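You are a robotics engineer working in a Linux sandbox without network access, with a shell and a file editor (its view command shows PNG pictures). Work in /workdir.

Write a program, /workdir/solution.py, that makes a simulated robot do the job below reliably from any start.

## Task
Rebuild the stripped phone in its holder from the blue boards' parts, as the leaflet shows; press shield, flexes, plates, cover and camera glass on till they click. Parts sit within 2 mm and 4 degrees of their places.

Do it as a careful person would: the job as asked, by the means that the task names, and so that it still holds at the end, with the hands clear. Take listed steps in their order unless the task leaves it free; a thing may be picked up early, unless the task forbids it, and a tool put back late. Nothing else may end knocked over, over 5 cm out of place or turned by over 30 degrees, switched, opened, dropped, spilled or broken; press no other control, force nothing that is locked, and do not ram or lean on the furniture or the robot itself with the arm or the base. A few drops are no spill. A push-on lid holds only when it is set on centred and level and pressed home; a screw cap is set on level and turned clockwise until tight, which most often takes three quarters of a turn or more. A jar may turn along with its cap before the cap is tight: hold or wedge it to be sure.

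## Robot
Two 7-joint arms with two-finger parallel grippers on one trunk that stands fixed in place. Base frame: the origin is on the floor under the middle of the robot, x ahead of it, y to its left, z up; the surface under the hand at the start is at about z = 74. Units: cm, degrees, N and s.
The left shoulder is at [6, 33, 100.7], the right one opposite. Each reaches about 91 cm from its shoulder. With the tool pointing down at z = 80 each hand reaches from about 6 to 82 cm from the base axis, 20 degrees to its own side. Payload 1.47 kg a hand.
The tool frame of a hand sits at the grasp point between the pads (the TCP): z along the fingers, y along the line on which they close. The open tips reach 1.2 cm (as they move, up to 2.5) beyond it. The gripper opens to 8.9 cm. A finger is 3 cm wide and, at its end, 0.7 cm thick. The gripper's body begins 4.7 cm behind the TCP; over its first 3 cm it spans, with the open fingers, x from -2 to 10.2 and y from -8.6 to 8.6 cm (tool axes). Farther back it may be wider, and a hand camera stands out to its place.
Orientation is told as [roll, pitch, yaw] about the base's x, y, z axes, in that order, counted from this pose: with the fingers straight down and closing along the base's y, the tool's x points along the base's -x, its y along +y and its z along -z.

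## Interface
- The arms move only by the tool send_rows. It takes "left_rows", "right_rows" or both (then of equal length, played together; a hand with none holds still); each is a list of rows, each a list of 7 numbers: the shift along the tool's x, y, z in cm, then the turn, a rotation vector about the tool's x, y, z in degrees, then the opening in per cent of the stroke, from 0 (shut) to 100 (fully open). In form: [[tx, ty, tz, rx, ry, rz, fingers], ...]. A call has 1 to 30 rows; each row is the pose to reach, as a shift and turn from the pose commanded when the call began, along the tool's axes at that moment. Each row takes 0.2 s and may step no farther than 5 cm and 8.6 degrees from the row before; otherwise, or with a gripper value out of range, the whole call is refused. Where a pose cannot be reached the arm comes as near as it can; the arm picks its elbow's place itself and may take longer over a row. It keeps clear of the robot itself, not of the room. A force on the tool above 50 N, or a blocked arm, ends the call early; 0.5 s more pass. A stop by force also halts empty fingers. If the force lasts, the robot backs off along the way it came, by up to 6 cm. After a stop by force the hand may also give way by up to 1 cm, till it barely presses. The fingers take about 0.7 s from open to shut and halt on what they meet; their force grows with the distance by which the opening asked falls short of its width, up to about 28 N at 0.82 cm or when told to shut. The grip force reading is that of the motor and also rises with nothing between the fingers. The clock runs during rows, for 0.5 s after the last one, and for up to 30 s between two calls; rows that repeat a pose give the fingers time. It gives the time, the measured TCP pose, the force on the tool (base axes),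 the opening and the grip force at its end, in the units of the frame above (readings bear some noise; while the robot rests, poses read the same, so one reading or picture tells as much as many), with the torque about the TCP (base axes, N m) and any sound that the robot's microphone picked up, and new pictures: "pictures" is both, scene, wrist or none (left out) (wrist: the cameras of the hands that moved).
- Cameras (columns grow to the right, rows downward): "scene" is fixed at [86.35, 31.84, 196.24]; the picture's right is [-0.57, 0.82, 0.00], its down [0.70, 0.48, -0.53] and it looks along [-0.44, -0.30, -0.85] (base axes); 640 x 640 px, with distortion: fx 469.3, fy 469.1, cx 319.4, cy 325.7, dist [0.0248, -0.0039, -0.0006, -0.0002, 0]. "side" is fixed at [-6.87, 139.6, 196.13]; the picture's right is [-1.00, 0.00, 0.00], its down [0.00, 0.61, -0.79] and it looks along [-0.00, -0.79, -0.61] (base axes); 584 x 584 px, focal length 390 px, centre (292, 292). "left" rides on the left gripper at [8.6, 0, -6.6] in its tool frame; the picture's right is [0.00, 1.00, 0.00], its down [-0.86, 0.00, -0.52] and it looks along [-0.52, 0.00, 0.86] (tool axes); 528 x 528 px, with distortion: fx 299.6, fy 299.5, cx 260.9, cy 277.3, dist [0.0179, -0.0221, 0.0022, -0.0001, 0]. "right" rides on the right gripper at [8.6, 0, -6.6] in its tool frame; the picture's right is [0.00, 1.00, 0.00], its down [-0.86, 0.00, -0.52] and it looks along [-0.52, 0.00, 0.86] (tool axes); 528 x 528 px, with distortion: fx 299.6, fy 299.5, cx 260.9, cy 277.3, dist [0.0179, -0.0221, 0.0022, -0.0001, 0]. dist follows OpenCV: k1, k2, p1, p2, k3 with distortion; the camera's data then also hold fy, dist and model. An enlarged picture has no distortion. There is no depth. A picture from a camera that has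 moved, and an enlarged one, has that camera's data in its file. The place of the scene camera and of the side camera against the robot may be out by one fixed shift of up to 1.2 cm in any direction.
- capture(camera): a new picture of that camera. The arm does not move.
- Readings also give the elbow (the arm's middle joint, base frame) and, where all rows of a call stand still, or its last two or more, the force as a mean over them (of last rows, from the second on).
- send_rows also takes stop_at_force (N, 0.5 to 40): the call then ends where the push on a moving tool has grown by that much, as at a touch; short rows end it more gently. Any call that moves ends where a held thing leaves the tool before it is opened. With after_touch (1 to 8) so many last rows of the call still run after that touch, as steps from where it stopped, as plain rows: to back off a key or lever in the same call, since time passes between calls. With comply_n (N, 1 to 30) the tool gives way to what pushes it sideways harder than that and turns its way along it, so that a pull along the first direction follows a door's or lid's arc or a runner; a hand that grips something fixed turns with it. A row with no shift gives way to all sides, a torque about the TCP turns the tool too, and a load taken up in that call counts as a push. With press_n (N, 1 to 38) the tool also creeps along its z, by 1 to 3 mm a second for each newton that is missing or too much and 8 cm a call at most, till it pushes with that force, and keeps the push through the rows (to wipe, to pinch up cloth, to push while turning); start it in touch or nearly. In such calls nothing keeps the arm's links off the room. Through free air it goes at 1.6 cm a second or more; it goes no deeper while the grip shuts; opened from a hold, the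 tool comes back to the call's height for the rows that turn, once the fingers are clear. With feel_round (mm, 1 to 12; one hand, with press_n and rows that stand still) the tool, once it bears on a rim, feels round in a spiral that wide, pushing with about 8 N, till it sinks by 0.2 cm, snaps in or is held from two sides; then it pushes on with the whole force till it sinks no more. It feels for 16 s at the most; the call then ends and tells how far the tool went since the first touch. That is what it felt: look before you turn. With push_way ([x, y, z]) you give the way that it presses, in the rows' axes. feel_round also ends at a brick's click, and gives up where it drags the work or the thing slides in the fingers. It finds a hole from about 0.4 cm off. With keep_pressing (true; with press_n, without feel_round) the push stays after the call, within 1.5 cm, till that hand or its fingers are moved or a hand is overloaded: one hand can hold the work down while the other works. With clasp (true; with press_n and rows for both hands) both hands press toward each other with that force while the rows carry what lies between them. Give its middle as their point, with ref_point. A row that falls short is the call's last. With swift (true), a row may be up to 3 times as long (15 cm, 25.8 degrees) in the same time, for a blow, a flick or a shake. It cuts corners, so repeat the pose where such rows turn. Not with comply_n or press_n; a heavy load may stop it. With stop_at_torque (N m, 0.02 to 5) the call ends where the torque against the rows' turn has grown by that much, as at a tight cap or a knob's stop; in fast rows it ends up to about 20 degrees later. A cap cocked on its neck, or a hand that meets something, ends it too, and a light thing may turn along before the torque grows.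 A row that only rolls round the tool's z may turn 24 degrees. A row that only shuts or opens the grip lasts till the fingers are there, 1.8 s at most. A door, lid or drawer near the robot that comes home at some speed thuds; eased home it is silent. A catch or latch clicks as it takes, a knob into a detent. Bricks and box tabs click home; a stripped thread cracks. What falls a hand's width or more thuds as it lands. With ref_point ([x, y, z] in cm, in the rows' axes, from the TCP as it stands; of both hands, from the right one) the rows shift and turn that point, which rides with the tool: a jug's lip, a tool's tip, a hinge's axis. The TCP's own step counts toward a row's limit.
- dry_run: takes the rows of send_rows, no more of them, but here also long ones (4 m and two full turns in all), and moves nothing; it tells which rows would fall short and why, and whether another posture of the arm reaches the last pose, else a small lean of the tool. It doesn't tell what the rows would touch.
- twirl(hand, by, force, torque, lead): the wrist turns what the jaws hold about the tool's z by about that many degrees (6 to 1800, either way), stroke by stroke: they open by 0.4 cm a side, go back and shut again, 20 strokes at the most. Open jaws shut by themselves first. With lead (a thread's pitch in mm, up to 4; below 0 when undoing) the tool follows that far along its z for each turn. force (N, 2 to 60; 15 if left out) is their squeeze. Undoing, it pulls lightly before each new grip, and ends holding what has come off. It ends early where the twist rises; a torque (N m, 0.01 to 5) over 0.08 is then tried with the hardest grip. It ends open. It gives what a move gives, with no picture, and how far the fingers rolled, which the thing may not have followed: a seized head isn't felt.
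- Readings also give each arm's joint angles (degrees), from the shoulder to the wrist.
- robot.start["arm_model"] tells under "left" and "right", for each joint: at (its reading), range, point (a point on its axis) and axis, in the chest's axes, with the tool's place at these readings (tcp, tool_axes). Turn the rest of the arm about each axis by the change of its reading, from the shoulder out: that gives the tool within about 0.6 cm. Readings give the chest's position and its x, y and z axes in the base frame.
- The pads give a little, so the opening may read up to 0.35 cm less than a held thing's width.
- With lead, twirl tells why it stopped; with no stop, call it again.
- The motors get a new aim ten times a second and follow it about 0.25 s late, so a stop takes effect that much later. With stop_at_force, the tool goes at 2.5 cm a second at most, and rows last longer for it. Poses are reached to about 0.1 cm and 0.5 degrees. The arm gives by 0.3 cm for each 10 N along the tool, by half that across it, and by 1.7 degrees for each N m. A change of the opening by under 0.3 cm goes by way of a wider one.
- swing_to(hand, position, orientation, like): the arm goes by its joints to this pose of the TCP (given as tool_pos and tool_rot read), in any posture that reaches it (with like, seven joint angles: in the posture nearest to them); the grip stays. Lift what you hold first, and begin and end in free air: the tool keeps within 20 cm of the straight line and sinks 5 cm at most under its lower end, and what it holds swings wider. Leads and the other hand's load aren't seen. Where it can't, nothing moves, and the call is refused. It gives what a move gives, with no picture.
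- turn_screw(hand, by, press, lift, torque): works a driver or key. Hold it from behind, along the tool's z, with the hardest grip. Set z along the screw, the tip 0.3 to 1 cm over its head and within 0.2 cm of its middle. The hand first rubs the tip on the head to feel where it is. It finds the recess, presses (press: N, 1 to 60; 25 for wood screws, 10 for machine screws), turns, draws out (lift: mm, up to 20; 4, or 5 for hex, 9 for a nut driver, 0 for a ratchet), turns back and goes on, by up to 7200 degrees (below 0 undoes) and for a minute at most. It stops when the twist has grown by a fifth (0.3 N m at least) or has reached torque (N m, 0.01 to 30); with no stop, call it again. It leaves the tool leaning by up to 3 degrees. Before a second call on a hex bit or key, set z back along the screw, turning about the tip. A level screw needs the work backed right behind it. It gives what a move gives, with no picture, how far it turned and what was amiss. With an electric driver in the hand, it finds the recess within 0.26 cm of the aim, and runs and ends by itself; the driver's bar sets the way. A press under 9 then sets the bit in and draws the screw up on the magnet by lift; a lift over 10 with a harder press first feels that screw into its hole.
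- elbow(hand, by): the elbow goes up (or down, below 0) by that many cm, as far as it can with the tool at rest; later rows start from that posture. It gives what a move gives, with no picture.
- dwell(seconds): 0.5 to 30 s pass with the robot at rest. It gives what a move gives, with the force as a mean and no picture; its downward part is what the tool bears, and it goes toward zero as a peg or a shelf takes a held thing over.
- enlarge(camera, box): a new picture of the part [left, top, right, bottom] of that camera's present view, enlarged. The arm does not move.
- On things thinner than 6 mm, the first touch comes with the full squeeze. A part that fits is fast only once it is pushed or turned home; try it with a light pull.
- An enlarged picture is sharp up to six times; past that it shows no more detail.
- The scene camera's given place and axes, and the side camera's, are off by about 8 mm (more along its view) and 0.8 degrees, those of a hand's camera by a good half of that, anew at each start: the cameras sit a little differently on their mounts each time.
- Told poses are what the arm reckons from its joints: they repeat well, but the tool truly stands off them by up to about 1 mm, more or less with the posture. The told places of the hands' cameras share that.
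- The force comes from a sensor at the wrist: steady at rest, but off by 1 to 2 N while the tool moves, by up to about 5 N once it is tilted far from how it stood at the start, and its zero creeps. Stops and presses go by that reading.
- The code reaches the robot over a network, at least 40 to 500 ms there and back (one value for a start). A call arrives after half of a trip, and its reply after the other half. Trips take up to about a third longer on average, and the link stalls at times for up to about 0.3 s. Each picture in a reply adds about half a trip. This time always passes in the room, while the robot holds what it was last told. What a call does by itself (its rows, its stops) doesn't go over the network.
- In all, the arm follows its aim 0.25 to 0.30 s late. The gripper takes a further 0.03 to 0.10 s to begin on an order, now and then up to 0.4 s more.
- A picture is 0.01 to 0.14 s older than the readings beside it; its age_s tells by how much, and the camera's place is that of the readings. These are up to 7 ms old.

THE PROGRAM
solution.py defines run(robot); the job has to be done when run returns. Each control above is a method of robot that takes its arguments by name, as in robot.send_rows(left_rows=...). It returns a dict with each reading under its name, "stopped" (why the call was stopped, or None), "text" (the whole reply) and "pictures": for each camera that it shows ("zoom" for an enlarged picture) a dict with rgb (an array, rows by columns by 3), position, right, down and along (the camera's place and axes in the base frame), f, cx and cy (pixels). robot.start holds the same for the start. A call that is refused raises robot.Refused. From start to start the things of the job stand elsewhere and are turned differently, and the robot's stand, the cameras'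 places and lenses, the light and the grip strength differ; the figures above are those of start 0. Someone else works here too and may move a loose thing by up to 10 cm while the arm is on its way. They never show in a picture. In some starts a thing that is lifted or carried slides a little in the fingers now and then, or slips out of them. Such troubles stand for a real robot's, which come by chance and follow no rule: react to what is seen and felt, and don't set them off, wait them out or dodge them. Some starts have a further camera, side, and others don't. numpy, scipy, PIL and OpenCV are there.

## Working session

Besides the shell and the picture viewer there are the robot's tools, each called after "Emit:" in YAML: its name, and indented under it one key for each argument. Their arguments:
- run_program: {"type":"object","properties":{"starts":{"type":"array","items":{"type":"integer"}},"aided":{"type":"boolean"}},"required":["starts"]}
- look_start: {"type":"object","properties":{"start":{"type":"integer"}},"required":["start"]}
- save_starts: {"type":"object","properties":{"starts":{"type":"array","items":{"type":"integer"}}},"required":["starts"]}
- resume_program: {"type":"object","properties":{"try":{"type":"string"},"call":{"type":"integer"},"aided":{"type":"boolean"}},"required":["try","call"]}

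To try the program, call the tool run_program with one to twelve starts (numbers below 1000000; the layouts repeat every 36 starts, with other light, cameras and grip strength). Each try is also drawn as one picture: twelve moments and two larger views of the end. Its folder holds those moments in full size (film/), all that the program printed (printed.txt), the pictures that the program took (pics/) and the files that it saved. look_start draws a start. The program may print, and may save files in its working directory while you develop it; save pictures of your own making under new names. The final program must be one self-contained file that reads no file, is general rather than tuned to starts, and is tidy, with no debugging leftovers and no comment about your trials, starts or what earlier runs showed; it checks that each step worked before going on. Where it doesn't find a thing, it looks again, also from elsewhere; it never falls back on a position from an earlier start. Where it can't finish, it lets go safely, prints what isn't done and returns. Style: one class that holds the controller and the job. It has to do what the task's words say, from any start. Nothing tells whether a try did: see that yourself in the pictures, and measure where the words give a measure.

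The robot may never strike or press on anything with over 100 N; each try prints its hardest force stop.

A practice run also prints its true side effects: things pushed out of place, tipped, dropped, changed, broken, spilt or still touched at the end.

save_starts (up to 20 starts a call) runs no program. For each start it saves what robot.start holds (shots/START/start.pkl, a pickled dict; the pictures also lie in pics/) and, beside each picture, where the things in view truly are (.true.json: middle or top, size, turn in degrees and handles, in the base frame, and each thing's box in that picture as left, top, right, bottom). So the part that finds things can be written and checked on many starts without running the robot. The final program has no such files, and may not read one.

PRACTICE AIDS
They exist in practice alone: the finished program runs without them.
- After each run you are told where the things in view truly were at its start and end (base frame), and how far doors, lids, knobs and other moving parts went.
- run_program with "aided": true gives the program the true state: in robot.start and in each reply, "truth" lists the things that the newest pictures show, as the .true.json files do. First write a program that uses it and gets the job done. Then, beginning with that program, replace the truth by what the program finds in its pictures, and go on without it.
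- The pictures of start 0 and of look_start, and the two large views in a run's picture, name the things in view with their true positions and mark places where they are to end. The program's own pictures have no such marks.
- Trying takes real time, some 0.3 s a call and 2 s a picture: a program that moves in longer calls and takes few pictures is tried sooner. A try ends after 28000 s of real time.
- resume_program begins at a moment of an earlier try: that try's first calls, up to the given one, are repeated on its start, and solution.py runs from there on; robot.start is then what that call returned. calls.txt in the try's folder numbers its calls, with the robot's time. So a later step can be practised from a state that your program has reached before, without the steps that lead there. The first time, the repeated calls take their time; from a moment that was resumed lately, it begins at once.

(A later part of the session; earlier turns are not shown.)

Emit:
run_program:
  starts: [100,102,110,76,77,79,81,84,85,87,89,92]

```text
start 100: the program ran to its end; ended at 730 s after 469 calls; force stops 0; side effects: none; picture: runs/030_start100/film.png
truly, at the start (base frame, cm): green main board middle [71.9, 23.6, 75.5], turned -88.0 degrees; blue dock board middle [56.4, -9.7, 75.5], turned -101.0 degrees; ear speaker middle [64.4, 24.5, 75.5], turned -88.0 degrees; front camera middle [64.5, 20.3, 75.6], turned -88.0 degrees; main camera middle [64.7, 16.1, 75.7], turned -88.0 degrees; wide camera middle [68.6, 16.3, 75.7], turned -88.0 degrees; speaker box middle [55.3, -15.0, 75.6], turned -101.0 degrees; coin motor middle [54.5, -19.3, 75.5], turned -101.0 degrees; headphone jack middle [53.7, -23.3, 75.6], turned -101.0 degrees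; slim battery middle [62.0, -12.3, 75.5], turned -101.0 degrees; charging coil middle [59.3, -22.1, 75.4], turned -101.0 degrees; chip shield middle [73.0, 17.6, 75.3], turned -88.0 degrees; long flex middle [67.4, -14.6, 75.2], turned -101.0 degrees; battery flex middle [64.1, -23.7, 75.2], turned -101.0 degrees; board cover plate middle [78.9, 23.1, 75.4], turned -88.0 degrees; dock cover plate middle [80.2, 17.3, 75.4], turned -88.0 degrees
truly, at the end (base frame, cm): green main board middle [73.7, 7.3, 75.8], turned -90.0 degrees; blue dock board middle [74.5, -1.8, 75.9], turned -90.0 degrees; ear speaker middle [74.3, 9.4, 75.9], turned -90.0 degrees; front camera middle [72.4, 9.4, 75.9], turned -90.0 degrees; main camera middle [76.4, 9.2, 76.0], turned -90.0 degrees; wide camera middle [76.4, 7.7, 76.0], turned -91.0 degrees; slim battery middle [74.1, 2.7, 75.9], turned -90.0 degrees; charging coil middle [73.2, 1.8, 76.2], turned -90.0 degrees; chip shield middle [73.7, 7.8, 76.0], turned -90.0 degrees; long flex middle [74.8, 2.7, 76.0], turned -89.0 degrees; board cover plate middle [73.7, 7.9, 76.4], turned -89.0 degrees; dock cover plate middle [74.5, -1.8, 76.4], turned -90.0 degrees; purple back cover middle [74.5, 3.5, 76.1], turned -90.0 degrees; camera glass middle [76.4, 8.4, 76.7], turned -90.0 degrees; fingerprint reader middle [64.2, 37.3, 75.5], turned -90.0 degrees; stop sleeve middle [68.5, 35.1, 75.3], turned -90.0 degrees
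The phone is rebuilt.

start 102: the program ran to its end; ended at 583 s after 492 calls; force stops 0; side effects: none; picture: runs/030_start102/film.png
truly, at the start (base frame, cm): green main board middle [67.4, 29.2, 75.5], turned -84.0 degrees; blue dock board middle [60.4, -5.1, 75.5], turned -112.0 degrees; ear speaker middle [59.8, 29.6, 75.5], turned -84.0 degrees; front camera middle [60.3, 25.4, 75.6], turned -84.0 degrees; main camera middle [60.7, 21.3, 75.7], turned -84.0 degrees; wide camera middle [64.6, 21.6, 75.7], turned -84.0 degrees; speaker box middle [58.4, -10.1, 75.6], turned -112.0 degrees; coin motor middle [56.8, -14.2, 75.5], turned -112.0 degrees; headphone jack middle [55.4, -17.9, 75.6], turned -112.0 degrees; slim battery middle [65.5, -8.6, 75.5], turned -112.0 degrees; charging coil middle [61.1, -17.8, 75.4], turned -112.0 degrees; chip shield middle [68.8, 23.3, 75.3], turned -84.0 degrees; long flex middle [70.4, -11.8, 75.2], turned -112.0 degrees; battery flex middle [65.5, -20.2, 75.2], turned -112.0 degrees; board cover plate middle [74.5, 29.1, 75.4], turned -84.0 degrees; dock cover plate middle [76.0, 23.4, 75.4], turned -84.0 degrees
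truly, at the end (base frame, cm): green main board middle [73.7, 12.4, 75.8], turned -90.0 degrees; blue dock board middle [74.5, 3.3, 75.9], turned -90.0 degrees; ear speaker middle [74.3, 14.5, 75.9], turned -90.0 degrees; front camera middle [72.5, 14.5, 75.9], turned -90.0 degrees; main camera middle [76.4, 14.3, 76.0], turned -90.0 degrees; wide camera middle [76.4, 12.8, 76.0], turned -90.0 degrees; speaker box middle [72.6, 3.3, 75.9], turned -90.0 degrees; coin motor middle [76.6, 3.9, 75.9], turned -92.0 degrees; slim battery middle [74.2, 7.7, 75.9], turned -90.0 degrees; chip shield middle [73.7, 12.9, 76.0], turned -89.0 degrees; long flex middle [74.8, 7.7, 76.0], turned -90.0 degrees; board cover plate middle [73.8, 13.0, 76.4], turned -90.0 degrees; dock cover plate middle [74.5, 3.2, 76.4], turned -90.0 degrees; purple back cover middle [74.5, 8.5, 76.1], turned -90.0 degrees; camera glass middle [76.4, 13.5, 76.7], turned -89.0 degrees; fingerprint reader middle [64.2, 42.3, 75.5], turned -90.0 degrees
The phone is rebuilt.

start 110: the program ran to its end; ended at 866 s after 516 calls; force stops 0; side effects: none; picture: runs/030_start110/film.png
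truly, at the start (base frame, cm): green main board middle [64.6, 31.4, 75.5], turned -89.0 degrees; blue dock board middle [59.8, -10.6, 75.5], turned -83.0 degrees; ear speaker middle [57.1, 32.5, 75.5], turned -89.0 degrees; front camera middle [57.1, 28.3, 75.6], turned -89.0 degrees; main camera middle [57.2, 24.1, 75.7], turned -89.0 degrees; wide camera middle [61.1, 24.1, 75.7], turned -89.0 degrees; speaker box middle [60.5, -16.0, 75.6], turned -83.0 degrees; coin motor middle [61.0, -20.4, 75.5], turned -83.0 degrees; headphone jack middle [61.5, -24.3, 75.6], turned -83.0 degrees; slim battery middle [65.9, -11.3, 75.5], turned -83.0 degrees; charging coil middle [66.5, -21.5, 75.4], turned -83.0 degrees; chip shield middle [65.5, 25.4, 75.3], turned -89.0 degrees; long flex middle [71.7, -11.8, 75.2], turned -83.0 degrees; battery flex middle [71.5, -21.5, 75.2], turned -83.0 degrees; board cover plate middle [71.6, 30.7, 75.4], turned -89.0 degrees; dock cover plate middle [72.7, 24.9, 75.4], turned -89.0 degrees
truly, at the end (base frame, cm): green main board middle [73.6, 12.3, 75.8], turned -90.0 degrees; blue dock board middle [74.5, 3.2, 75.9], turned -90.0 degrees; ear speaker middle [74.2, 14.4, 75.9], turned -90.0 degrees; main camera middle [76.4, 14.2, 76.0], turned -90.0 degrees; wide camera middle [76.4, 12.7, 76.0], turned -90.0 degrees; slim battery middle [74.1, 7.7, 75.9], turned -90.0 degrees; chip shield middle [73.6, 12.8, 76.0], turned -90.0 degrees; long flex middle [74.8, 7.7, 76.0], turned -89.0 degrees; board cover plate middle [73.7, 12.9, 76.4], turned -89.0 degrees; dock cover plate middle [74.5, 3.2, 76.4], turned -92.0 degrees; purple back cover middle [74.5, 8.5, 76.1], turned -90.0 degrees; camera glass middle [76.4, 13.4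, 76.7], turned -90.0 degrees; fingerprint reader middle [64.2, 42.3, 75.5], turned -90.0 degrees; small blue parts board middle [68.6, 28.5, 74.6], turned -89.0 degrees; stop sleeve middle [68.5, 40.1, 75.3], turned -90.0 degrees; earpiece middle [64.2, 47.3, 75.5], turned -90.0 degrees
The phone is rebuilt.

start 76: the program ran to its end; ended at 770 s after 564 calls; force stops 0; side effects: none; picture: runs/030_start76/film.png
truly, at the start (base frame, cm): green main board middle [67.4, 26.9, 75.5], turned -92.0 degrees; blue dock board middle [61.9, -19.7, 75.5], turned -71.0 degrees; ear speaker middle [60.0, 28.4, 75.5], turned -92.0 degrees; front camera middle [59.8, 24.2, 75.6], turned -92.0 degrees; main camera middle [59.7, 20.0, 75.7], turned -92.0 degrees; wide camera middle [63.6, 19.8, 75.7], turned -92.0 degrees; speaker box middle [63.6, -24.8, 75.6], turned -71.0 degrees; coin motor middle [65.1, -29.0, 75.5], turned -71.0 degrees; headphone jack middle [66.3, -32.8, 75.6], turned -71.0 degrees; slim battery middle [68.1, -19.1, 75.5], turned -71.0 degrees; charging coil middle [70.7, -29.0, 75.4], turned -71.0 degrees; chip shield middle [68.0, 20.9, 75.3], turned -92.0 degrees; long flex middle [73.8, -18.4, 75.2], turned -71.0 degrees; battery flex middle [75.6, -28.0, 75.2], turned -71.0 degrees; board cover plate middle [74.4, 25.8, 75.4], turned -92.0 degrees; dock cover plate middle [75.2, 20.0, 75.4], turned -92.0 degrees
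truly, at the end (base frame, cm): green main board middle [73.7, 7.3, 75.8], turned -90.0 degrees; ear speaker middle [74.3, 9.4, 75.9], turned -90.0 degrees; front camera middle [72.5, 9.4, 75.9], turned -90.0 degrees; main camera middle [76.5, 9.2, 76.0], turned -90.0 degrees; wide camera middle [76.4, 7.7, 76.0], turned -90.0 degrees; slim battery middle [74.1, 2.7, 75.9], turned -90.0 degrees; charging coil middle [73.2, 1.8, 76.2], turned -90.0 degrees; chip shield middle [73.7, 7.8, 76.0], turned -90.0 degrees; board cover plate middle [73.8, 7.9, 76.4], turned -89.0 degrees; dock cover plate middle [74.5, -1.8, 76.4], turned -90.0 degrees; purple back cover middle [74.5, 3.5, 76.1], turned -90.0 degrees; camera glass middle [76.4, 8.4, 76.7], turned -89.0 degrees; fingerprint reader middle [64.2, 37.3, 75.5], turned -90.0 degrees; stop sleeve middle [68.5, 35.1, 75.3], turned -90.0 degrees; earpiece middle [64.2, 42.3, 75.5], turned -90.0 degrees; stop sleeve middle [68.5, 39.9, 75.3], turned -90.0 degrees
The phone is rebuilt.

start 77: the program ran to its end; ended at 944 s after 804 calls; force stops 0; side effects: none; picture: runs/030_start77/film.png
truly, at the start (base frame, cm): green main board middle [61.0, 29.2, 75.5], turned -84.0 degrees; blue dock board middle [47.4, -10.6, 75.5], turned -89.0 degrees; ear speaker middle [53.4, 29.5, 75.5], turned -84.0 degrees; front camera middle [53.9, 25.4, 75.6], turned -84.0 degrees; main camera middle [54.4, 21.2, 75.7], turned -84.0 degrees; wide camera middle [58.3, 21.6, 75.7], turned -84.0 degrees; speaker box middle [47.5, -16.0, 75.6], turned -89.0 degrees; coin motor middle [47.6, -20.4, 75.5], turned -89.0 degrees; headphone jack middle [47.7, -24.4, 75.6], turned -89.0 degrees; slim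 battery middle [53.5, -11.9, 75.5], turned -89.0 degrees; charging coil middle [52.9, -22.1, 75.4], turned -89.0 degrees; chip shield middle [62.5, 23.3, 75.3], turned -84.0 degrees; long flex middle [59.2, -13.0, 75.2], turned -89.0 degrees; battery flex middle [58.0, -22.6, 75.2], turned -89.0 degrees; board cover plate middle [68.1, 29.2, 75.4], turned -84.0 degrees; dock cover plate middle [69.7, 23.5, 75.4], turned -84.0 degrees
truly, at the end (base frame, cm): green main board middle [68.7, 12.4, 75.8], turned -90.0 degrees; blue dock board middle [69.5, 3.3, 75.9], turned -90.0 degrees; ear speaker middle [69.3, 14.5, 75.9], turned -90.0 degrees; front camera middle [67.5, 14.5, 75.9], turned -90.0 degrees; main camera middle [71.4, 14.3, 76.0], turned -91.0 degrees; wide camera middle [71.5, 12.8, 76.0], turned -90.0 degrees; speaker box middle [67.5, 3.3, 75.9], turned -90.0 degrees; slim battery middle [69.1, 7.7, 75.9], turned -90.0 degrees; charging coil middle [52.9, -22.1, 75.4], turned -89.0 degrees; chip shield middle [62.4, 23.8, 75.2], turned -84.0 degrees; long flex middle [59.2, -13.0, 75.2], turned -89.0 degrees; battery flex middle [58.0, -22.6, 75.2], turned -89.0 degrees; board cover plate middle [68.1, 29.1, 75.4], turned -84.0 degrees; dock cover plate middle [69.7, 23.5, 75.4], turned -84.0 degrees; purple back cover middle [67.5, -16.8, 75.8], turned -89.0 degrees; camera glass middle [58.1, 8.2, 74.2], turned 39.0 degrees
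Stopped: the chip shield does not go home
Not fitted: chip shield, charging coil, battery flex, long flex, dock plate, board plate, back cover, camera glass

start 79: the program ran to its end; ended at 579 s after 478 calls; force stops 0; side effects: none; picture: runs/030_start79/film.png
truly, at the start (base frame, cm): green main board middle [66.6, 31.2, 75.5], turned -93.0 degrees; blue dock board middle [56.0, -12.7, 75.5], turned -80.0 degrees; ear speaker middle [59.1, 32.7, 75.5], turned -93.0 degrees; front camera middle [58.9, 28.5, 75.6], turned -93.0 degrees; main camera middle [58.7, 24.4, 75.7], turned -93.0 degrees; wide camera middle [62.6, 24.2, 75.7], turned -93.0 degrees; speaker box middle [56.9, -18.0, 75.6], turned -80.0 degrees; coin motor middle [57.6, -22.3, 75.5], turned -80.0 degrees; headphone jack middle [58.3, -26.3, 75.6], turned -80.0 degrees; slim battery middle [62.1, -13.0, 75.5], turned -80.0 degrees; charging coil middle [63.1, -23.2, 75.4], turned -80.0 degrees; chip shield middle [67.1, 25.1, 75.3], turned -93.0 degrees; long flex middle [67.9, -13.2, 75.2], turned -80.0 degrees; battery flex middle [68.2, -22.9, 75.2], turned -80.0 degrees; board cover plate middle [73.5, 30.0, 75.4], turned -93.0 degrees; dock cover plate middle [74.2, 24.2, 75.4], turned -93.0 degrees
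truly, at the end (base frame, cm): green main board middle [68.7, 12.3, 75.8], turned -90.0 degrees; blue dock board middle [69.5, 3.3, 75.9], turned -90.0 degrees; ear speaker middle [69.3, 14.5, 75.9], turned -90.0 degrees; main camera middle [71.5, 14.3, 76.0], turned -90.0 degrees; wide camera middle [71.5, 12.8, 76.0], turned -90.0 degrees; slim battery middle [69.2, 7.7, 75.9], turned -90.0 degrees; chip shield middle [68.7, 12.8, 76.0], turned -91.0 degrees; long flex middle [69.8, 7.7, 76.0], turned -90.0 degrees; board cover plate middle [68.8, 13.0, 76.4], turned -89.0 degrees; dock cover plate middle [69.5, 3.2, 76.4], turned -90.0 degrees; purple back cover middle [69.5, 8.5, 76.1], turned -90.0 degrees; camera glass middle [71.4, 13.5, 76.7], turned -89.0 degrees; fingerprint reader middle [59.2, 42.3, 75.5], turned -90.0 degrees; stop sleeve middle [63.5, 40.1, 75.3], turned -90.0 degrees; thumb nut middle [68.2, 39.5, 75.2], turned -90.0 degrees; small blue parts board middle [70.4, 28.0, 74.6], turned -93.0 degrees
The phone is rebuilt.

start 81: the program ran to its end; ended at 627 s after 487 calls; force stops 0; side effects: none; picture: runs/030_start81/film.png
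truly, at the start (base frame, cm): green main board middle [60.7, 31.2, 75.5], turned -88.0 degrees; blue dock board middle [59.3, -5.0, 75.5], turned -103.0 degrees; ear speaker middle [53.1, 32.1, 75.5], turned -88.0 degrees; front camera middle [53.3, 27.9, 75.6], turned -88.0 degrees; main camera middle [53.5, 23.7, 75.7], turned -88.0 degrees; wide camera middle [57.4, 23.9, 75.7], turned -88.0 degrees; speaker box middle [58.1, -10.2, 75.6], turned -103.0 degrees; coin motor middle [57.2, -14.5, 75.5], turned -103.0 degrees; headphone jack middle [56.3, -18.4, 75.6], turned -103.0 degrees; slim battery middle [64.9, -7.6, 75.5], turned -103.0 degrees; charging coil middle [62.0, -17.4, 75.4], turned -103.0 degrees; chip shield middle [61.7, 25.2, 75.3], turned -88.0 degrees; long flex middle [70.2, -10.0, 75.2], turned -103.0 degrees; battery flex middle [66.7, -19.1, 75.2], turned -103.0 degrees; board cover plate middle [67.7, 30.7, 75.4], turned -88.0 degrees; dock cover plate middle [68.9, 24.9, 75.4], turned -88.0 degrees
truly, at the end (base frame, cm): green main board middle [68.7, 12.3, 75.8], turned -90.0 degrees; blue dock board middle [69.5, 3.2, 75.9], turned -90.0 degrees; main camera middle [71.5, 14.2, 76.0], turned -90.0 degrees; wide camera middle [71.5, 12.7, 76.0], turned -89.0 degrees; speaker box middle [67.5, 3.2, 75.9], turned -90.0 degrees; slim battery middle [69.2, 7.6, 75.9], turned -90.0 degrees; charging coil middle [68.2, 6.8, 76.2], turned -90.0 degrees; chip shield middle [68.7, 12.8, 76.0], turned -92.0 degrees; long flex middle [69.8, 7.7, 76.0], turned -90.0 degrees; board cover plate middle [68.8, 12.9, 76.4], turned -90.0 degrees; dock cover plate middle [69.5, 3.2, 76.4], turned -87.0 degrees; purple back cover middle [69.5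, 8.5, 76.1], turned -90.0 degrees; camera glass middle [71.4, 13.5, 76.7], turned -89.0 degrees; small blue parts board middle [64.8, 28.4, 74.6], turned -88.0 degrees; fingerprint reader middle [59.2, 42.3, 75.5], turned -90.0 degrees; stop sleeve middle [63.5, 40.1, 75.3], turned -90.0 degrees
The phone is rebuilt.

start 84: the program ran to its end; ended at 726 s after 496 calls; force stops 0; side effects: none; picture: runs/030_start84/film.png
truly, at the start (base frame, cm): green main board middle [61.9, 31.3, 75.5], turned -94.0 degrees; blue dock board middle [59.2, -9.1, 75.5], turned -89.0 degrees; ear speaker middle [54.5, 33.0, 75.5], turned -94.0 degrees; front camera middle [54.2, 28.8, 75.6], turned -94.0 degrees; main camera middle [53.9, 24.6, 75.7], turned -94.0 degrees; wide camera middle [57.8, 24.4, 75.7], turned -94.0 degrees; speaker box middle [59.3, -14.5, 75.6], turned -89.0 degrees; coin motor middle [59.4, -18.9, 75.5], turned -89.0 degrees; headphone jack middle [59.5, -22.9, 75.6], turned -89.0 degrees; slim battery middle [65.2, -10.4, 75.5], turned -89.0 degrees; charging coil middle [64.8, -20.6, 75.4], turned -89.0 degrees; chip shield middle [62.3, 25.3, 75.3], turned -94.0 degrees; long flex middle [70.9, -11.4, 75.2], turned -89.0 degrees; battery flex middle [69.8, -21.0, 75.2], turned -89.0 degrees; board cover plate middle [68.8, 30.0, 75.4], turned -94.0 degrees; dock cover plate middle [69.4, 24.2, 75.4], turned -94.0 degrees
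truly, at the end (base frame, cm): green main board middle [68.7, 12.4, 75.8], turned -90.0 degrees; blue dock board middle [69.5, 3.3, 75.9], turned -89.0 degrees; ear speaker middle [69.3, 14.4, 75.9], turned -90.0 degrees; main camera middle [71.5, 14.3, 76.0], turned -90.0 degrees; wide camera middle [71.5, 12.8, 76.0], turned -89.0 degrees; speaker box middle [67.5, 3.3, 75.9], turned -89.0 degrees; slim battery middle [69.2, 7.7, 75.9], turned -90.0 degrees; charging coil middle [68.2, 6.8, 76.2], turned -90.0 degrees; chip shield middle [68.7, 12.9, 76.0], turned -90.0 degrees; long flex middle [69.8, 7.7, 76.0], turned -90.0 degrees; board cover plate middle [68.8, 13.0, 76.4], turned -90.0 degrees; dock cover plate middle [69.5, 3.2, 76.4], turned -88.0 degrees; purple back cover middle [69.5, 8.5, 76.1], turned -90.0 degrees; camera glass middle [71.4, 13.5, 76.7], turned -90.0 degrees; fingerprint reader middle [59.2, 42.3, 75.5], turned -90.0 degrees; small blue parts board middle [65.7, 28.0, 74.6], turned -94.0 degrees
The phone is rebuilt.

start 85: the program ran to its end; ended at 593 s after 478 calls; force stops 0; side effects: none; picture: runs/030_start85/film.png
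truly, at the start (base frame, cm): green main board middle [61.1, 28.7, 75.5], turned -79.0 degrees; blue dock board middle [55.7, -9.7, 75.5], turned -84.0 degrees; ear speaker middle [53.5, 28.4, 75.5], turned -79.0 degrees; front camera middle [54.4, 24.3, 75.6], turned -79.0 degrees; main camera middle [55.2, 20.2, 75.7], turned -79.0 degrees; wide camera middle [59.0, 20.9, 75.7], turned -79.0 degrees; speaker box middle [56.2, -15.1, 75.6], turned -84.0 degrees; coin motor middle [56.6, -19.5, 75.5], turned -84.0 degrees; headphone jack middle [57.0, -23.5, 75.6], turned -84.0 degrees; slim battery middle [61.8, -10.5, 75.5], turned -84.0 degrees; charging coil middle [62.1, -20.8, 75.4], turned -84.0 degrees; chip shield middle [63.1, 23.0, 75.3], turned -79.0 degrees; long flex middle [67.6, -11.2, 75.2], turned -84.0 degrees; battery flex middle [67.1, -20.9, 75.2], turned -84.0 degrees; board cover plate middle [68.2, 29.3, 75.4], turned -79.0 degrees; dock cover plate middle [70.3, 23.8, 75.4], turned -79.0 degrees
truly, at the end (base frame, cm): green main board middle [68.7, 12.4, 75.8], turned -90.0 degrees; blue dock board middle [69.5, 3.3, 75.9], turned -90.0 degrees; front camera middle [67.4, 14.5, 75.9], turned -90.0 degrees; main camera middle [71.4, 14.3, 76.0], turned -90.0 degrees; wide camera middle [71.4, 12.8, 76.0], turned -90.0 degrees; slim battery middle [69.1, 7.7, 75.9], turned -90.0 degrees; chip shield middle [68.7, 12.9, 76.0], turned -90.0 degrees; long flex middle [69.8, 7.7, 76.0], turned -90.0 degrees; board cover plate middle [68.7, 13.0, 76.4], turned -88.0 degrees; dock cover plate middle [69.5, 3.2, 76.4], turned -89.0 degrees; purple back cover middle [69.5, 8.5, 76.1], turned -90.0 degrees; camera glass middle [71.4, 13.5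, 76.7], turned -89.0 degrees; fingerprint reader middle [59.2, 42.3, 75.5], turned -90.0 degrees; small blue parts board middle [65.6, 26.5, 74.6], turned -79.0 degrees; stop sleeve middle [63.5, 40.1, 75.3], turned -90.0 degrees; thumb nut middle [68.2, 39.5, 75.2], turned -90.0 degrees
The phone is rebuilt.

start 87: the program ran to its end; ended at 580 s after 491 calls; force stops 0; side effects: none; picture: runs/030_start87/film.png
truly, at the start (base frame, cm): green main board middle [65.5, 24.5, 75.5], turned -85.0 degrees; blue dock board middle [57.5, -11.2, 75.5], turned -117.0 degrees; front camera middle [58.3, 20.8, 75.6], turned -85.0 degrees; main camera middle [58.7, 16.6, 75.7], turned -85.0 degrees; wide camera middle [62.5, 17.0, 75.7], turned -85.0 degrees; speaker box middle [55.1, -16.0, 75.6], turned -117.0 degrees; coin motor middle [53.1, -19.9, 75.5], turned -117.0 degrees; headphone jack middle [51.3, -23.5, 75.6], turned -117.0 degrees; slim battery middle [62.2, -15.1, 75.5], turned -117.0 degrees; charging coil middle [57.0, -23.9, 75.4], turned -117.0 degrees; chip shield middle [66.8, 18.6, 75.3], turned -85.0 degrees; long flex middle [66.8, -18.8, 75.2], turned -117.0 degrees; battery flex middle [61.2, -26.7, 75.2], turned -117.0 degrees; board cover plate middle [72.5, 24.3, 75.4], turned -85.0 degrees; dock cover plate middle [74.0, 18.6, 75.4], turned -85.0 degrees; purple back cover middle [72.3, -26.1, 75.8], turned -117.0 degrees
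truly, at the end (base frame, cm): green main board middle [73.7, 7.4, 75.8], turned -90.0 degrees; blue dock board middle [74.5, -1.8, 75.9], turned -90.0 degrees; ear speaker middle [74.3, 9.5, 75.9], turned -90.0 degrees; front camera middle [72.5, 9.5, 75.9], turned -90.0 degrees; main camera middle [76.5, 9.3, 76.0], turned -90.0 degrees; wide camera middle [76.5, 7.8, 76.0], turned -90.0 degrees; slim battery middle [74.1, 2.7, 75.9], turned -90.0 degrees; chip shield middle [73.7, 7.9, 76.0], turned -90.0 degrees; board cover plate middle [73.8, 8.0, 76.4], turned -89.0 degrees; dock cover plate middle [74.5, -1.8, 76.4], turned -89.0 degrees; purple back cover middle [74.5, 3.5, 76.1], turned -90.0 degrees; camera glass middle [76.4, 8.5, 76.7], turned -90.0 degrees; fingerprint reader middle [64.2, 37.3, 75.5], turned -90.0 degrees; large blue parts board middle [64.8, -22.3, 75.0], turned -117.0 degrees; stop sleeve middle [68.5, 35.1, 75.3], turned -90.0 degrees; earpiece middle [64.2, 42.3, 75.5], turned -90.0 degrees
The phone is rebuilt.

start 89: the program ran to its end; ended at 885 s after 630 calls; force stops 0; side effects: none; picture: runs/030_start89/film.png
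truly, at the start (base frame, cm): green main board middle [68.3, 26.0, 75.5], turned -88.0 degrees; blue dock board middle [57.0, -20.5, 75.5], turned -69.0 degrees; ear speaker middle [60.8, 26.9, 75.5], turned -88.0 degrees; front camera middle [60.9, 22.7, 75.6], turned -88.0 degrees; main camera middle [61.0, 18.5, 75.7], turned -88.0 degrees; wide camera middle [64.9, 18.7, 75.7], turned -88.0 degrees; speaker box middle [58.9, -25.5, 75.6], turned -69.0 degrees; coin motor middle [60.5, -29.6, 75.5], turned -69.0 degrees; headphone jack middle [61.9, -33.4, 75.6], turned -69.0 degrees; slim battery middle [63.1, -19.6, 75.5], turned -69.0 degrees; charging coil middle [66.1, -29.4, 75.4], turned -69.0 degrees; chip shield middle [69.3, 20.0, 75.3], turned -88.0 degrees; long flex middle [68.8, -18.7, 75.2], turned -69.0 degrees; battery flex middle [71.0, -28.2, 75.2], turned -69.0 degrees; board cover plate middle [75.3, 25.4, 75.4], turned -88.0 degrees; dock cover plate middle [76.5, 19.6, 75.4], turned -88.0 degrees
truly, at the end (base frame, cm): green main board middle [73.7, 7.4, 75.8], turned -90.0 degrees; ear speaker middle [74.3, 9.5, 75.9], turned -91.0 degrees; front camera middle [72.5, 9.5, 75.9], turned -90.0 degrees; main camera middle [76.5, 9.2, 76.0], turned -90.0 degrees; wide camera middle [76.5, 7.7, 76.0], turned -90.0 degrees; slim battery middle [74.2, 2.7, 75.9], turned -90.0 degrees; chip shield middle [73.7, 7.9, 76.0], turned -90.0 degrees; board cover plate middle [73.8, 7.9, 76.4], turned -89.0 degrees; dock cover plate middle [74.5, -1.8, 76.4], turned -91.0 degrees; purple back cover middle [74.5, 3.5, 76.1], turned -90.0 degrees; camera glass middle [76.4, 8.5, 76.7], turned -89.0 degrees; fingerprint reader middle [64.2,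 37.3, 75.5], turned -90.0 degrees; stop sleeve middle [68.5, 35.1, 75.3], turned -90.0 degrees; earpiece middle [64.2, 42.3, 75.5], turned -90.0 degrees; stop sleeve middle [68.5, 39.9, 75.3], turned -90.0 degrees; large blue parts board middle [70.1, -22.5, 75.0], turned -69.0 degrees
The phone is rebuilt.

start 92: the program ran to its end; ended at 669 s after 481 calls; force stops 0; side effects: none; picture: runs/030_start92/film.png
truly, at the start (base frame, cm): green main board middle [66.6, 25.4, 75.5], turned -84.0 degrees; blue dock board middle [54.7, -22.9, 75.5], turned -67.0 degrees; ear speaker middle [59.0, 25.8, 75.5], turned -84.0 degrees; front camera middle [59.4, 21.7, 75.6], turned -84.0 degrees; main camera middle [59.8, 17.5, 75.7], turned -84.0 degrees; wide camera middle [63.7, 17.9, 75.7], turned -84.0 degrees; speaker box middle [56.8, -27.9, 75.6], turned -67.0 degrees; coin motor middle [58.5, -31.9, 75.5], turned -67.0 degrees; headphone jack middle [60.1, -35.6, 75.6], turned -67.0 degrees; slim battery middle [60.7, -21.9, 75.5], turned -67.0 degrees; charging coil middle [64.1, -31.5, 75.4], turned -67.0 degrees; chip shield middle [68.0, 19.5, 75.3], turned -84.0 degrees; long flex middle [66.5, -20.7, 75.2], turned -67.0 degrees; battery flex middle [69.0, -30.1, 75.2], turned -67.0 degrees; board cover plate middle [73.6, 25.3, 75.4], turned -84.0 degrees; dock cover plate middle [75.2, 19.6, 75.4], turned -84.0 degrees
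truly, at the end (base frame, cm): green main board middle [68.7, 7.4, 75.8], turned -90.0 degrees; blue dock board middle [69.6, -1.7, 75.9], turned -91.0 degrees; ear speaker middle [69.3, 9.4, 75.9], turned -90.0 degrees; front camera middle [67.5, 9.5, 75.9], turned -90.0 degrees; main camera middle [71.5, 9.3, 76.0], turned -90.0 degrees; wide camera middle [71.5, 7.8, 76.0], turned -91.0 degrees; slim battery middle [69.2, 2.7, 75.9], turned -90.0 degrees; chip shield middle [68.7, 7.9, 76.0], turned -90.0 degrees; long flex middle [69.8, 2.7, 76.0], turned -89.0 degrees; board cover plate middle [68.8, 8.0, 76.4], turned -90.0 degrees; dock cover plate middle [69.5, -1.8, 76.4], turned -90.0 degrees; purple back cover middle [69.5, 3.5, 76.1], turned -90.0 degrees; camera glass middle [71.5, 8.5, 76.7], turned -89.0 degrees; fingerprint reader middle [59.2, 37.3, 75.5], turned -90.0 degrees; stop sleeve middle [63.5, 35.1, 75.3], turned -90.0 degrees; earpiece middle [59.2, 42.3, 75.5], turned -90.0 degrees
The phone is rebuilt.
```

```bash
cd /workdir; ls; cat lg.sh; ./lg.sh 030_start77 'chip shield' | head -120
```

```text
an1.py
arm.py
base_explore.py
cal0.py
cal1.py
cal2.py
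core.py
core_v1.py
core_v2.py
core_v3.py
core_v4.py
core_v5.py
core_v6.py
dev.py
drops.py
ed.py
ev.py
ex_top.py
fit0.py
lg.sh
m0.py
m1.py
m2.py
m3.py
m4.py
m_drop.py
mk.py
mont.py
off.py
pics
runs
shots
sm.py
solution.py
start0
tmp
vis0.py
# lg.sh run 'part' [n] : log of one part, compact
awk -v p="== $2" 'index($0,p)==1{f=1;print;next} /^==/{f=0} f' runs/$1/log.txt | sed -E 's/ +/ /g; s/\[ /\[/g; s/stopped in row.*changed by.*/TOUCH/; s/ tilt \[[^]]*\]//; s/ t[0-9.]+ ([lr]) tip/ \1/' | { if [ -z "$J" ]; then sed -E 's/ E \[.*J \[[^]]*\]//'; else cat; fi; } | cut -c1-${W:-190}
== chip shield: state 262 t=302.8
#263 r [69.093 7.702 84.974] yaw -90.1 gap 0.0 23.0N F [0.5, 0.2, 0.1] 
#264 r [54.004 -30.006 90.029] yaw -89.8 gap 0.0 22.3N F [0.1, 0.0, -0.2] 
#265 l [62.649 23.325 84.266] yaw -83.5 gap 0.0 19.8N F [-0.8, 2.6, 2.0] 
#266 l [62.596 23.198 76.927] yaw -83.5 gap 2.21 0.1N F [-0.8, 2.4, 1.8] 
#267 l [62.636 23.308 76.867] yaw -83.5 gap 2.21 0.0N F [-0.8, 2.5, 1.9] 
 fit f063_chip_shield q=1.00 d=[0.019 -0.087 0. 0. 0. -0.043] at [62.407 23.293 75.257] -83.65
#269 DRY {'stopped': None, 'text': 'every row is in reach'}
#270 l [62.541 23.257 76.206] yaw -83.5 gap 2.21 0.1N F [-0.6, 2.6, 1.8] 
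#271 l [62.586 23.278 75.217] yaw -83.5 gap 2.21 0.1N F [-0.8, 2.4, 2.0] 
#272 l [62.598 23.346 75.21 ] yaw -83.6 gap 1.16 0.1N F [-0.9, 2.5, 2.0] 
#273 l [62.588 23.266 77.05 ] yaw -83.6 gap 1.16 0.0N F [-0.9, 2.4, 1.7] 
GRIP chip shield None
#274 l [62.562 23.236 76.875] yaw -83.6 gap 2.15 0.0N F [-0.8, 2.4, 1.8] 
#275 l [62.562 23.236 76.875] yaw -83.6 gap 2.15 0.1N F [-0.8, 2.6, 1.9] 
 fit f064_chip_shield q=0.64 d=[-0.23 -0.002 0. 0. 0. -0.275] at [62.38 23.521 75.257] -83.92
 fit f065_chip_shield q=0.64 d=[-0.027 -0.114 -0.004 0. 0. -1.103] at [62.44 22.902 75.253] -82.49
 fit f066_chip_shield q=0.54 d=[-0.022 -0.015 0. 0. 0. -2.105] at [60.982 22.303 75.258] -57.69
 fit f067_chip_shield q=0.16 d=[0.145 -0. -0.001 0. 0. 1.508] at [63.799 24.61 75.256] -112.14
#277 l [62.557 23.332 85.057] yaw -83.6 gap 2.15 0.1N F [-0.8, 2.5, 1.8] 
#278 l [54.465 17.26 84.159] yaw -89.8 gap 2.15 0.0N F [-0.9, 1.0, 1.9] 
#279 l [54.374 17.23 82.009] yaw -89.8 gap 0.0 22.3N F [-0.7, 1.4, 1.5] 
#280 l [54.384 17.27 82.009] yaw -89.8 gap 0.0 23.1N F [-0.9, 1.6, 1.5] 
#282 l [54.389 17.276 84.949] yaw -89.8 gap 0.0 22.8N F [-0.9, 1.5, 1.4] 
#283 l [54.409 29.288 84.069] yaw -89.8 gap 0.0 23.3N F [-1.1, 1.5, 1.4] 
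#284 l [54.429 29.283 82.069] yaw -89.7 gap 0.0 22.5N F [-1.1, 1.5, 1.3] 
#285 l [54.379 29.283 82.049] yaw -89.7 gap 0.0 22.7N F [-1.0, 1.5, 1.3] 
SEEK chip shield [62.407 23.293 75.257] (8, 60) [([68.42, 23.84, 75.34], -84, 4), ([66.99, 28.2, 75.57], -83, 0), ([69.11, 27.94, 75.35], -84, 9)]
#287 l [54.384 29.274 84.969] yaw -89.9 gap 0.0 22.8N F [-1.1, 1.3, 1.4] 
#288 l [68.533 23.868 84.257] yaw -84.2 gap 0.0 22.4N F [-0.8, 2.6, 1.9] 
#289 l [68.541 23.754 76.999] yaw -84.1 gap 2.21 0.0N F [-1.0, 2.2, 1.9] 
#290 l [68.541 23.824 76.959] yaw -84.1 gap 2.21 0.0N F [-1.0, 2.4, 1.8] 
 fit f068_chip_shield q=0.67 d=[-0.029 -0.013 0. 0. 0. 0.427] at [68.407 23.87 75.334] -83.71
 fit f069_chip_shield q=0.86 d=[0.003 0.014 -0.403 -0. -0. -1.47 ] at [68.369 23.866 74.933] -83.35
 fit f070_chip_shield q=0.64 d=[-0.021 0.052 -0.25 -0. -0. -1.676] at [69.66 24.004 75.082] -83.55
 fit f071_chip_shield q=0.62 d=[-0.005 -0. 0. 0. 0. -1.593] at [68.671 22.447 75.335] -83.47
 fit f072_chip_shield q=0.83 d=[0.015 -0. -0. 0. 0. -1.154] at [67.774 25.228 75.336] -83.03
#292 l [67.186 28.279 77.127] yaw -83.4 gap 2.21 0.1N F [-0.7, 2.4, 1.9] 
#293 l [67.136 28.175 77.237] yaw -83.4 gap 2.21 0.0N F [-0.9, 2.3, 1.9] 
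 fit f073_chip_shield q=0.58 d=[0.454 0.085 0. 0. 0. 0.174] at [67.131 27.756 75.571] -83.22
 fit f074_chip_shield q=0.64 d=[0.058 -0.021 0.141 0. 0. -2.467] at [67.683 28.387 75.712] -83.60
 fit f075_chip_shield q=0.64 d=[-0.11 -0.034 -0.205 0. 0. 4.041] at [67.056 28.306 75.366] -83.55
 fit f076_chip_shield q=0.44 d=[0.077 0.005 0.027 0. 0. 3.99 ] at [68.453 28.471 75.598] -83.60
 fit f077_chip_shield q=0.62 d=[-0.015 0.013 -0. 0. 0. 3.745] at [67.257 26.762 75.571] -83.84
#295 l [69.256 27.995 77.007] yaw -83.4 gap 2.21 0.1N F [-1.0, 2.1, 2.1] 
#296 l [69.236 27.955 76.927] yaw -83.4 gap 2.21 0.1N F [-0.9, 2.3, 1.9] 
 fit f078_chip_shield q=0.50 d=[-0.027 0.04 0. -0. -0. 0.354] at [69.143 27.969 75.361] -83.27
 fit f079_chip_shield q=0.50 d=[-0.062 0.086 -0.003 0. -0. -2.457] at [68.882 28.512 75.366] -83.79
 fit f080_chip_shield q=0.54 d=[0.042 -0.083 0.085 -0. -0. -2.176] at [69.569 28.481 75.424] -83.51
 fit f081_chip_shield q=0.59 d=[0.055 0.051 -0.001 -0. 0. 4.387] at [67.759 28.285 75.36 ] -83.48
 fit f082_chip_shield q=0.55 d=[-0.019 0.062 -0.002 -0. 0. -1.686] at [67.815 27.816 75.362] -83.02
#298 l [69.246 27.914 84.867] yaw -83.5 gap 2.21 0.0N F [-0.8, 2.2, 2.2] 
#299 l [54.44 17.39 85.869] yaw -89.9 gap 2.21 0.2N F [-0.9, 1.3, 1.6] 
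#300 l [54.464 17.29 86.019] yaw -89.9 gap 0.0 22.4N F [-1.0, 1.6, 1.5] 
#301 l [54.464 17.31 86.009] yaw -89.9 gap 0.0 22.2N F [-1.0, 1.8, 1.6] 
#303 l [54.339 29.296 85.929] yaw -90.0 gap 0.0 22.4N F [-1.3, 1.7, 1.8] 
#304 l [54.429 29.34 85.989] yaw -89.9 gap 0.0 22.3N F [-1.2, 1.3, 1.3] 
#305 l [54.429 29.34 85.989] yaw -89.9 gap 0.0 23.2N F [-1.0, 1.5, 1.5] 
SEEK chip shield [62.407 23.293 75.257] (12, 180) [([68.49, 23.9, 75.22], 96, 0), ([71.41, 24.22, 75.21], 96, 0), ([68.76, 12.8, 75.6], 90, 11)]
#307 l [68.307 23.941 84.185] yaw -144.8 gap 0.0 22.7N F [-0.7, -0.2, 2.3] 
#308 l [68.387 23.927 76.837] yaw -144.8 gap 2.21 0.1N F [-0.5, -0.4, 2.9] 
#309 l [68.298 23.882 76.805] yaw -144.8 gap 2.21 0.1N F [-0.8, -0.4, 2.3] 
 fit f083_chip_shield q=0.80 d=[-0.045 0.104 0. 0. 0. 0.047] at [68.393 23.843 75.215] 96.30
#311 l [68.414 23.889 76.325] yaw -144.7 gap 0.0 22.8N F [-0.8, -0.5, 2.4] 
#312 l [68.4 23.892 76.344] yaw -144.8 gap 0.0 22.5N F [-0.7, -0.5, 2.5] 
#313 l [68.373 23.908 75.425] yaw -144.8 gap 0.0 22.4N F [-0.3, -0.4, 2.9] TOUCH
HEIGHT chip shield 0.09
#314 l [68.344 23.875 76.714] yaw -144.8 gap 0.0 22.8N F [-0.7, -0.5, 2.4] 
#315 l [68.19 23.807 76.926] yaw -145.3 gap 2.21 0.1N F [-0.6, -0.5, 2.5] 
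#316 l [68.18 23.807 76.916] yaw -145.3 gap 2.21 0.1N F [-0.6, -0.5, 2.4] 
 fit f084_chip_shield q=0.48 d=[0.028 -0.005 0. 0. 0. 0.273] at [68.395 23.871 75.305] 96.57
 fit f085_chip_shield q=0.91 d=[-0.011 0.067 -0.395 0. 0. -2.108] at [68.379 23.872 74.91 ] 96.45
 fit f086_chip_shield q=0.58 d=[-0.012 0.021 -0.109 0. 0. -3.292] at [68.779 22.775 75.196] 108.17
 fit f087_chip_shield q=0.73 d=[-0.064 -0.207 0. 0. 0. -3.42 ] at [67.758 25.211 75.305] 95.14
 fit f088_chip_shield q=0.64 d=[0.096 0.039 -0. 0. 0. -8.308] at [66.907 22.401 75.305] 116.06
#318 l [71.186 24.245 76.746] yaw -145.3 gap 2.21 0.0N F [-0.6, -0.6, 2.4] 
#319 l [71.17 24.267 76.746] yaw -145.3 gap 2.21 0.1N F [-0.6, -0.4, 2.3] 
 fit f089_chip_shield q=0.80 d=[-0.027 0.1 0. 0. 0. -0.414] at [71.315 24.183 75.209] 96.04
#321 l [71.317 24.161 76.335] yaw -144.8 gap 0.0 22.7N F [-0.4, -0.5, 2.2] 
#322 l [71.317 24.171 76.355] yaw -144.8 gap 0.0 22.5N F [-0.6, -0.4, 2.4] 
#323 l [71.307 24.211 75.435] yaw -144.8 gap 0.0 21.9N F [-0.4, -0.7, 2.9] TOUCH
HEIGHT chip shield 0.106
#324 l [71.283 24.168 76.665] yaw -144.8 gap 0.0 22.4N F [-0.7, -0.3, 2.2] 
#325 l [71.12 24.157 76.896] yaw -145.3 gap 2.21 0.0N F [-0.5, -0.6, 2.2] 
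#326 l [71.117 24.156 76.886] yaw -145.2 gap 2.21 0.1N F [-0.5, -0.6, 2.3] 
 fit f090_chip_shield q=0.73 d=[-0.017 0.013 0. 0. 0. -0.069] at [71.303 24.165 75.315] 95.97
 fit f091_chip_shield q=0.79 d=[-0.008 -0.038 -0.256 0. 0. -2.295] at [71.304 24.181 75.059] 96.00
 fit f092_chip_shield q=0.66 d=[-0.036 -0.044 -0.12 0. 0. 4.377] at [71.41 23.199 75.195] 96.22
 fit f093_chip_shield q=0.55 d=[-0.028 0.015 -0. 0. 0. -3.377] at [70.454 25.504 75.315] 94.92
 fit f094_chip_shield q=0.44 d=[0.271 0.201 0.009 0. 0. -10.688] at [70.255 23.252 75.324] 61.80
CHOICE chip shield (180, [0.0, 0.0, -0.08], 0) room -0.18 strain 0 part [71.3 24.16 75.32] 96 0
#328 l [71.087 24.172 85.056] yaw -145.1 gap 2.21 0.2N F [-0.6, -0.5, 2.4] 
#329 l [71.303 24.151 84.159] yaw -84.1 gap 2.21 0.1N F [-1.0, 2.7, 1.6] 
#330 l [71.292 24.154 76.869] yaw -84.1 gap 2.21 0.1N F [-1.0, 2.1, 1.9] 
#331 l [71.307 24.204 76.82 ] yaw -84.1 gap 2.21 0.1N F [-1.2, 2.5, 1.7] 
 fit f095_chip_shield q=0.58 d=[-0.017 -0.01 0. 0. 0. 0.18 ] at [71.315 24.149 75.315] 96.15
 fit f096_chip_shield q=0.81 d=[-0.004 -0.007 -0.268 0. 0. -2.296] at [71.311 24.162 75.047] 95.93
 fit f097_chip_shield q=0.67 d=[0.02 -0.015 -0. 0. 0. -1.891] at [71.465 22.737 75.315] 96.33
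 fit f098_chip_shield q=0.28 d=[0.113 -0.158 -0.021 0. 0. 4.436] at [72.608 24.283 75.294] 96.21
 fit f099_chip_shield q=0.77 d=[-0.031 0. -0. 0. 0. -1.838] at [70.658 25.534 75.315] 96.39
#333 l [71.303 24.119 76.019] yaw -84.2 gap 2.21 0.1N F [-1.1, 2.5, 1.9] 
#334 l [71.298 24.131 75.42 ] yaw -84.1 gap 2.21 0.1N F [-0.6, 2.8, 2.2] TOUCH
#335 l [71.345 24.225 75.428] yaw -84.1 gap 1.19 0.0N F [-1.3, 3.1, 2.4] 
#336 l [71.26 24.184 77.547] yaw -84.1 gap 1.19 0.0N F [-1.0, 3.0, 1.7] 
GRIP chip shield None
#337 l [71.375 24.109 84.998] yaw -84.3 gap 1.19 0.0N F [-1.3, 2.4, 1.5] 
#338 l [71.171 24.137 84.141] yaw -144.8 gap 1.19 0.0N F [-0.5, -0.5, 2.3] 
#339 l [71.089 24.142 76.769] yaw -144.9 gap 2.21 0.1N F [-0.9, 0.0, 2.2] 
#340 l [71.099 24.142 76.789] yaw -144.9 gap 2.21 0.1N F [-0.7, -0.2, 2.2] 
 fit f100_chip_shield q=0.82 d=[-0.062 -0.012 0. 0. 0. -0.401] at [71.33 24.101 75.047] 95.53
#342 l [71.291 24.082 76.187] yaw -144.9 gap 0.0 22.5N F [-0.6, -0.3, 2.4] 
#343 l [71.291 24.082 76.217] yaw -144.9 gap 0.0 23.1N F [-0.5, -0.5, 2.3] 
#344 l [71.381 24.092 75.407] yaw -144.9 gap 0.0 21.8N F [-0.5, -0.4, 2.8] TOUCH
HEIGHT chip shield 0.24
#345 l [71.355 24.125 76.697] yaw -144.8 gap 0.0 22.5N F [-0.3, -0.2, 2.1] 
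#346 l [71.099 24.142 76.869] yaw -144.9 gap 2.21 0.1N F [-0.5, -0.2, 2.4] 
#347 l [71.119 24.132 76.889] yaw -144.9 gap 2.21 0.2N F [-0.5, -0.3, 2.2] 
 fit f101_chip_shield q=0.79 d=[0.008 -0.018 0. 0. 0. -0.365] at [71.347 24.111 75.287] 95.16
 fit f102_chip_shield q=0.79 d=[-0.03 -0.014 -0.237 0. 0. -2.469] at [71.348 24.123 75.05 ] 95.32
 fit f103_chip_shield q=0.89 d=[-0.001 0.001 -0.28 0. 0. -1.437] at [70.628 24.05 75.007] 96.35
```

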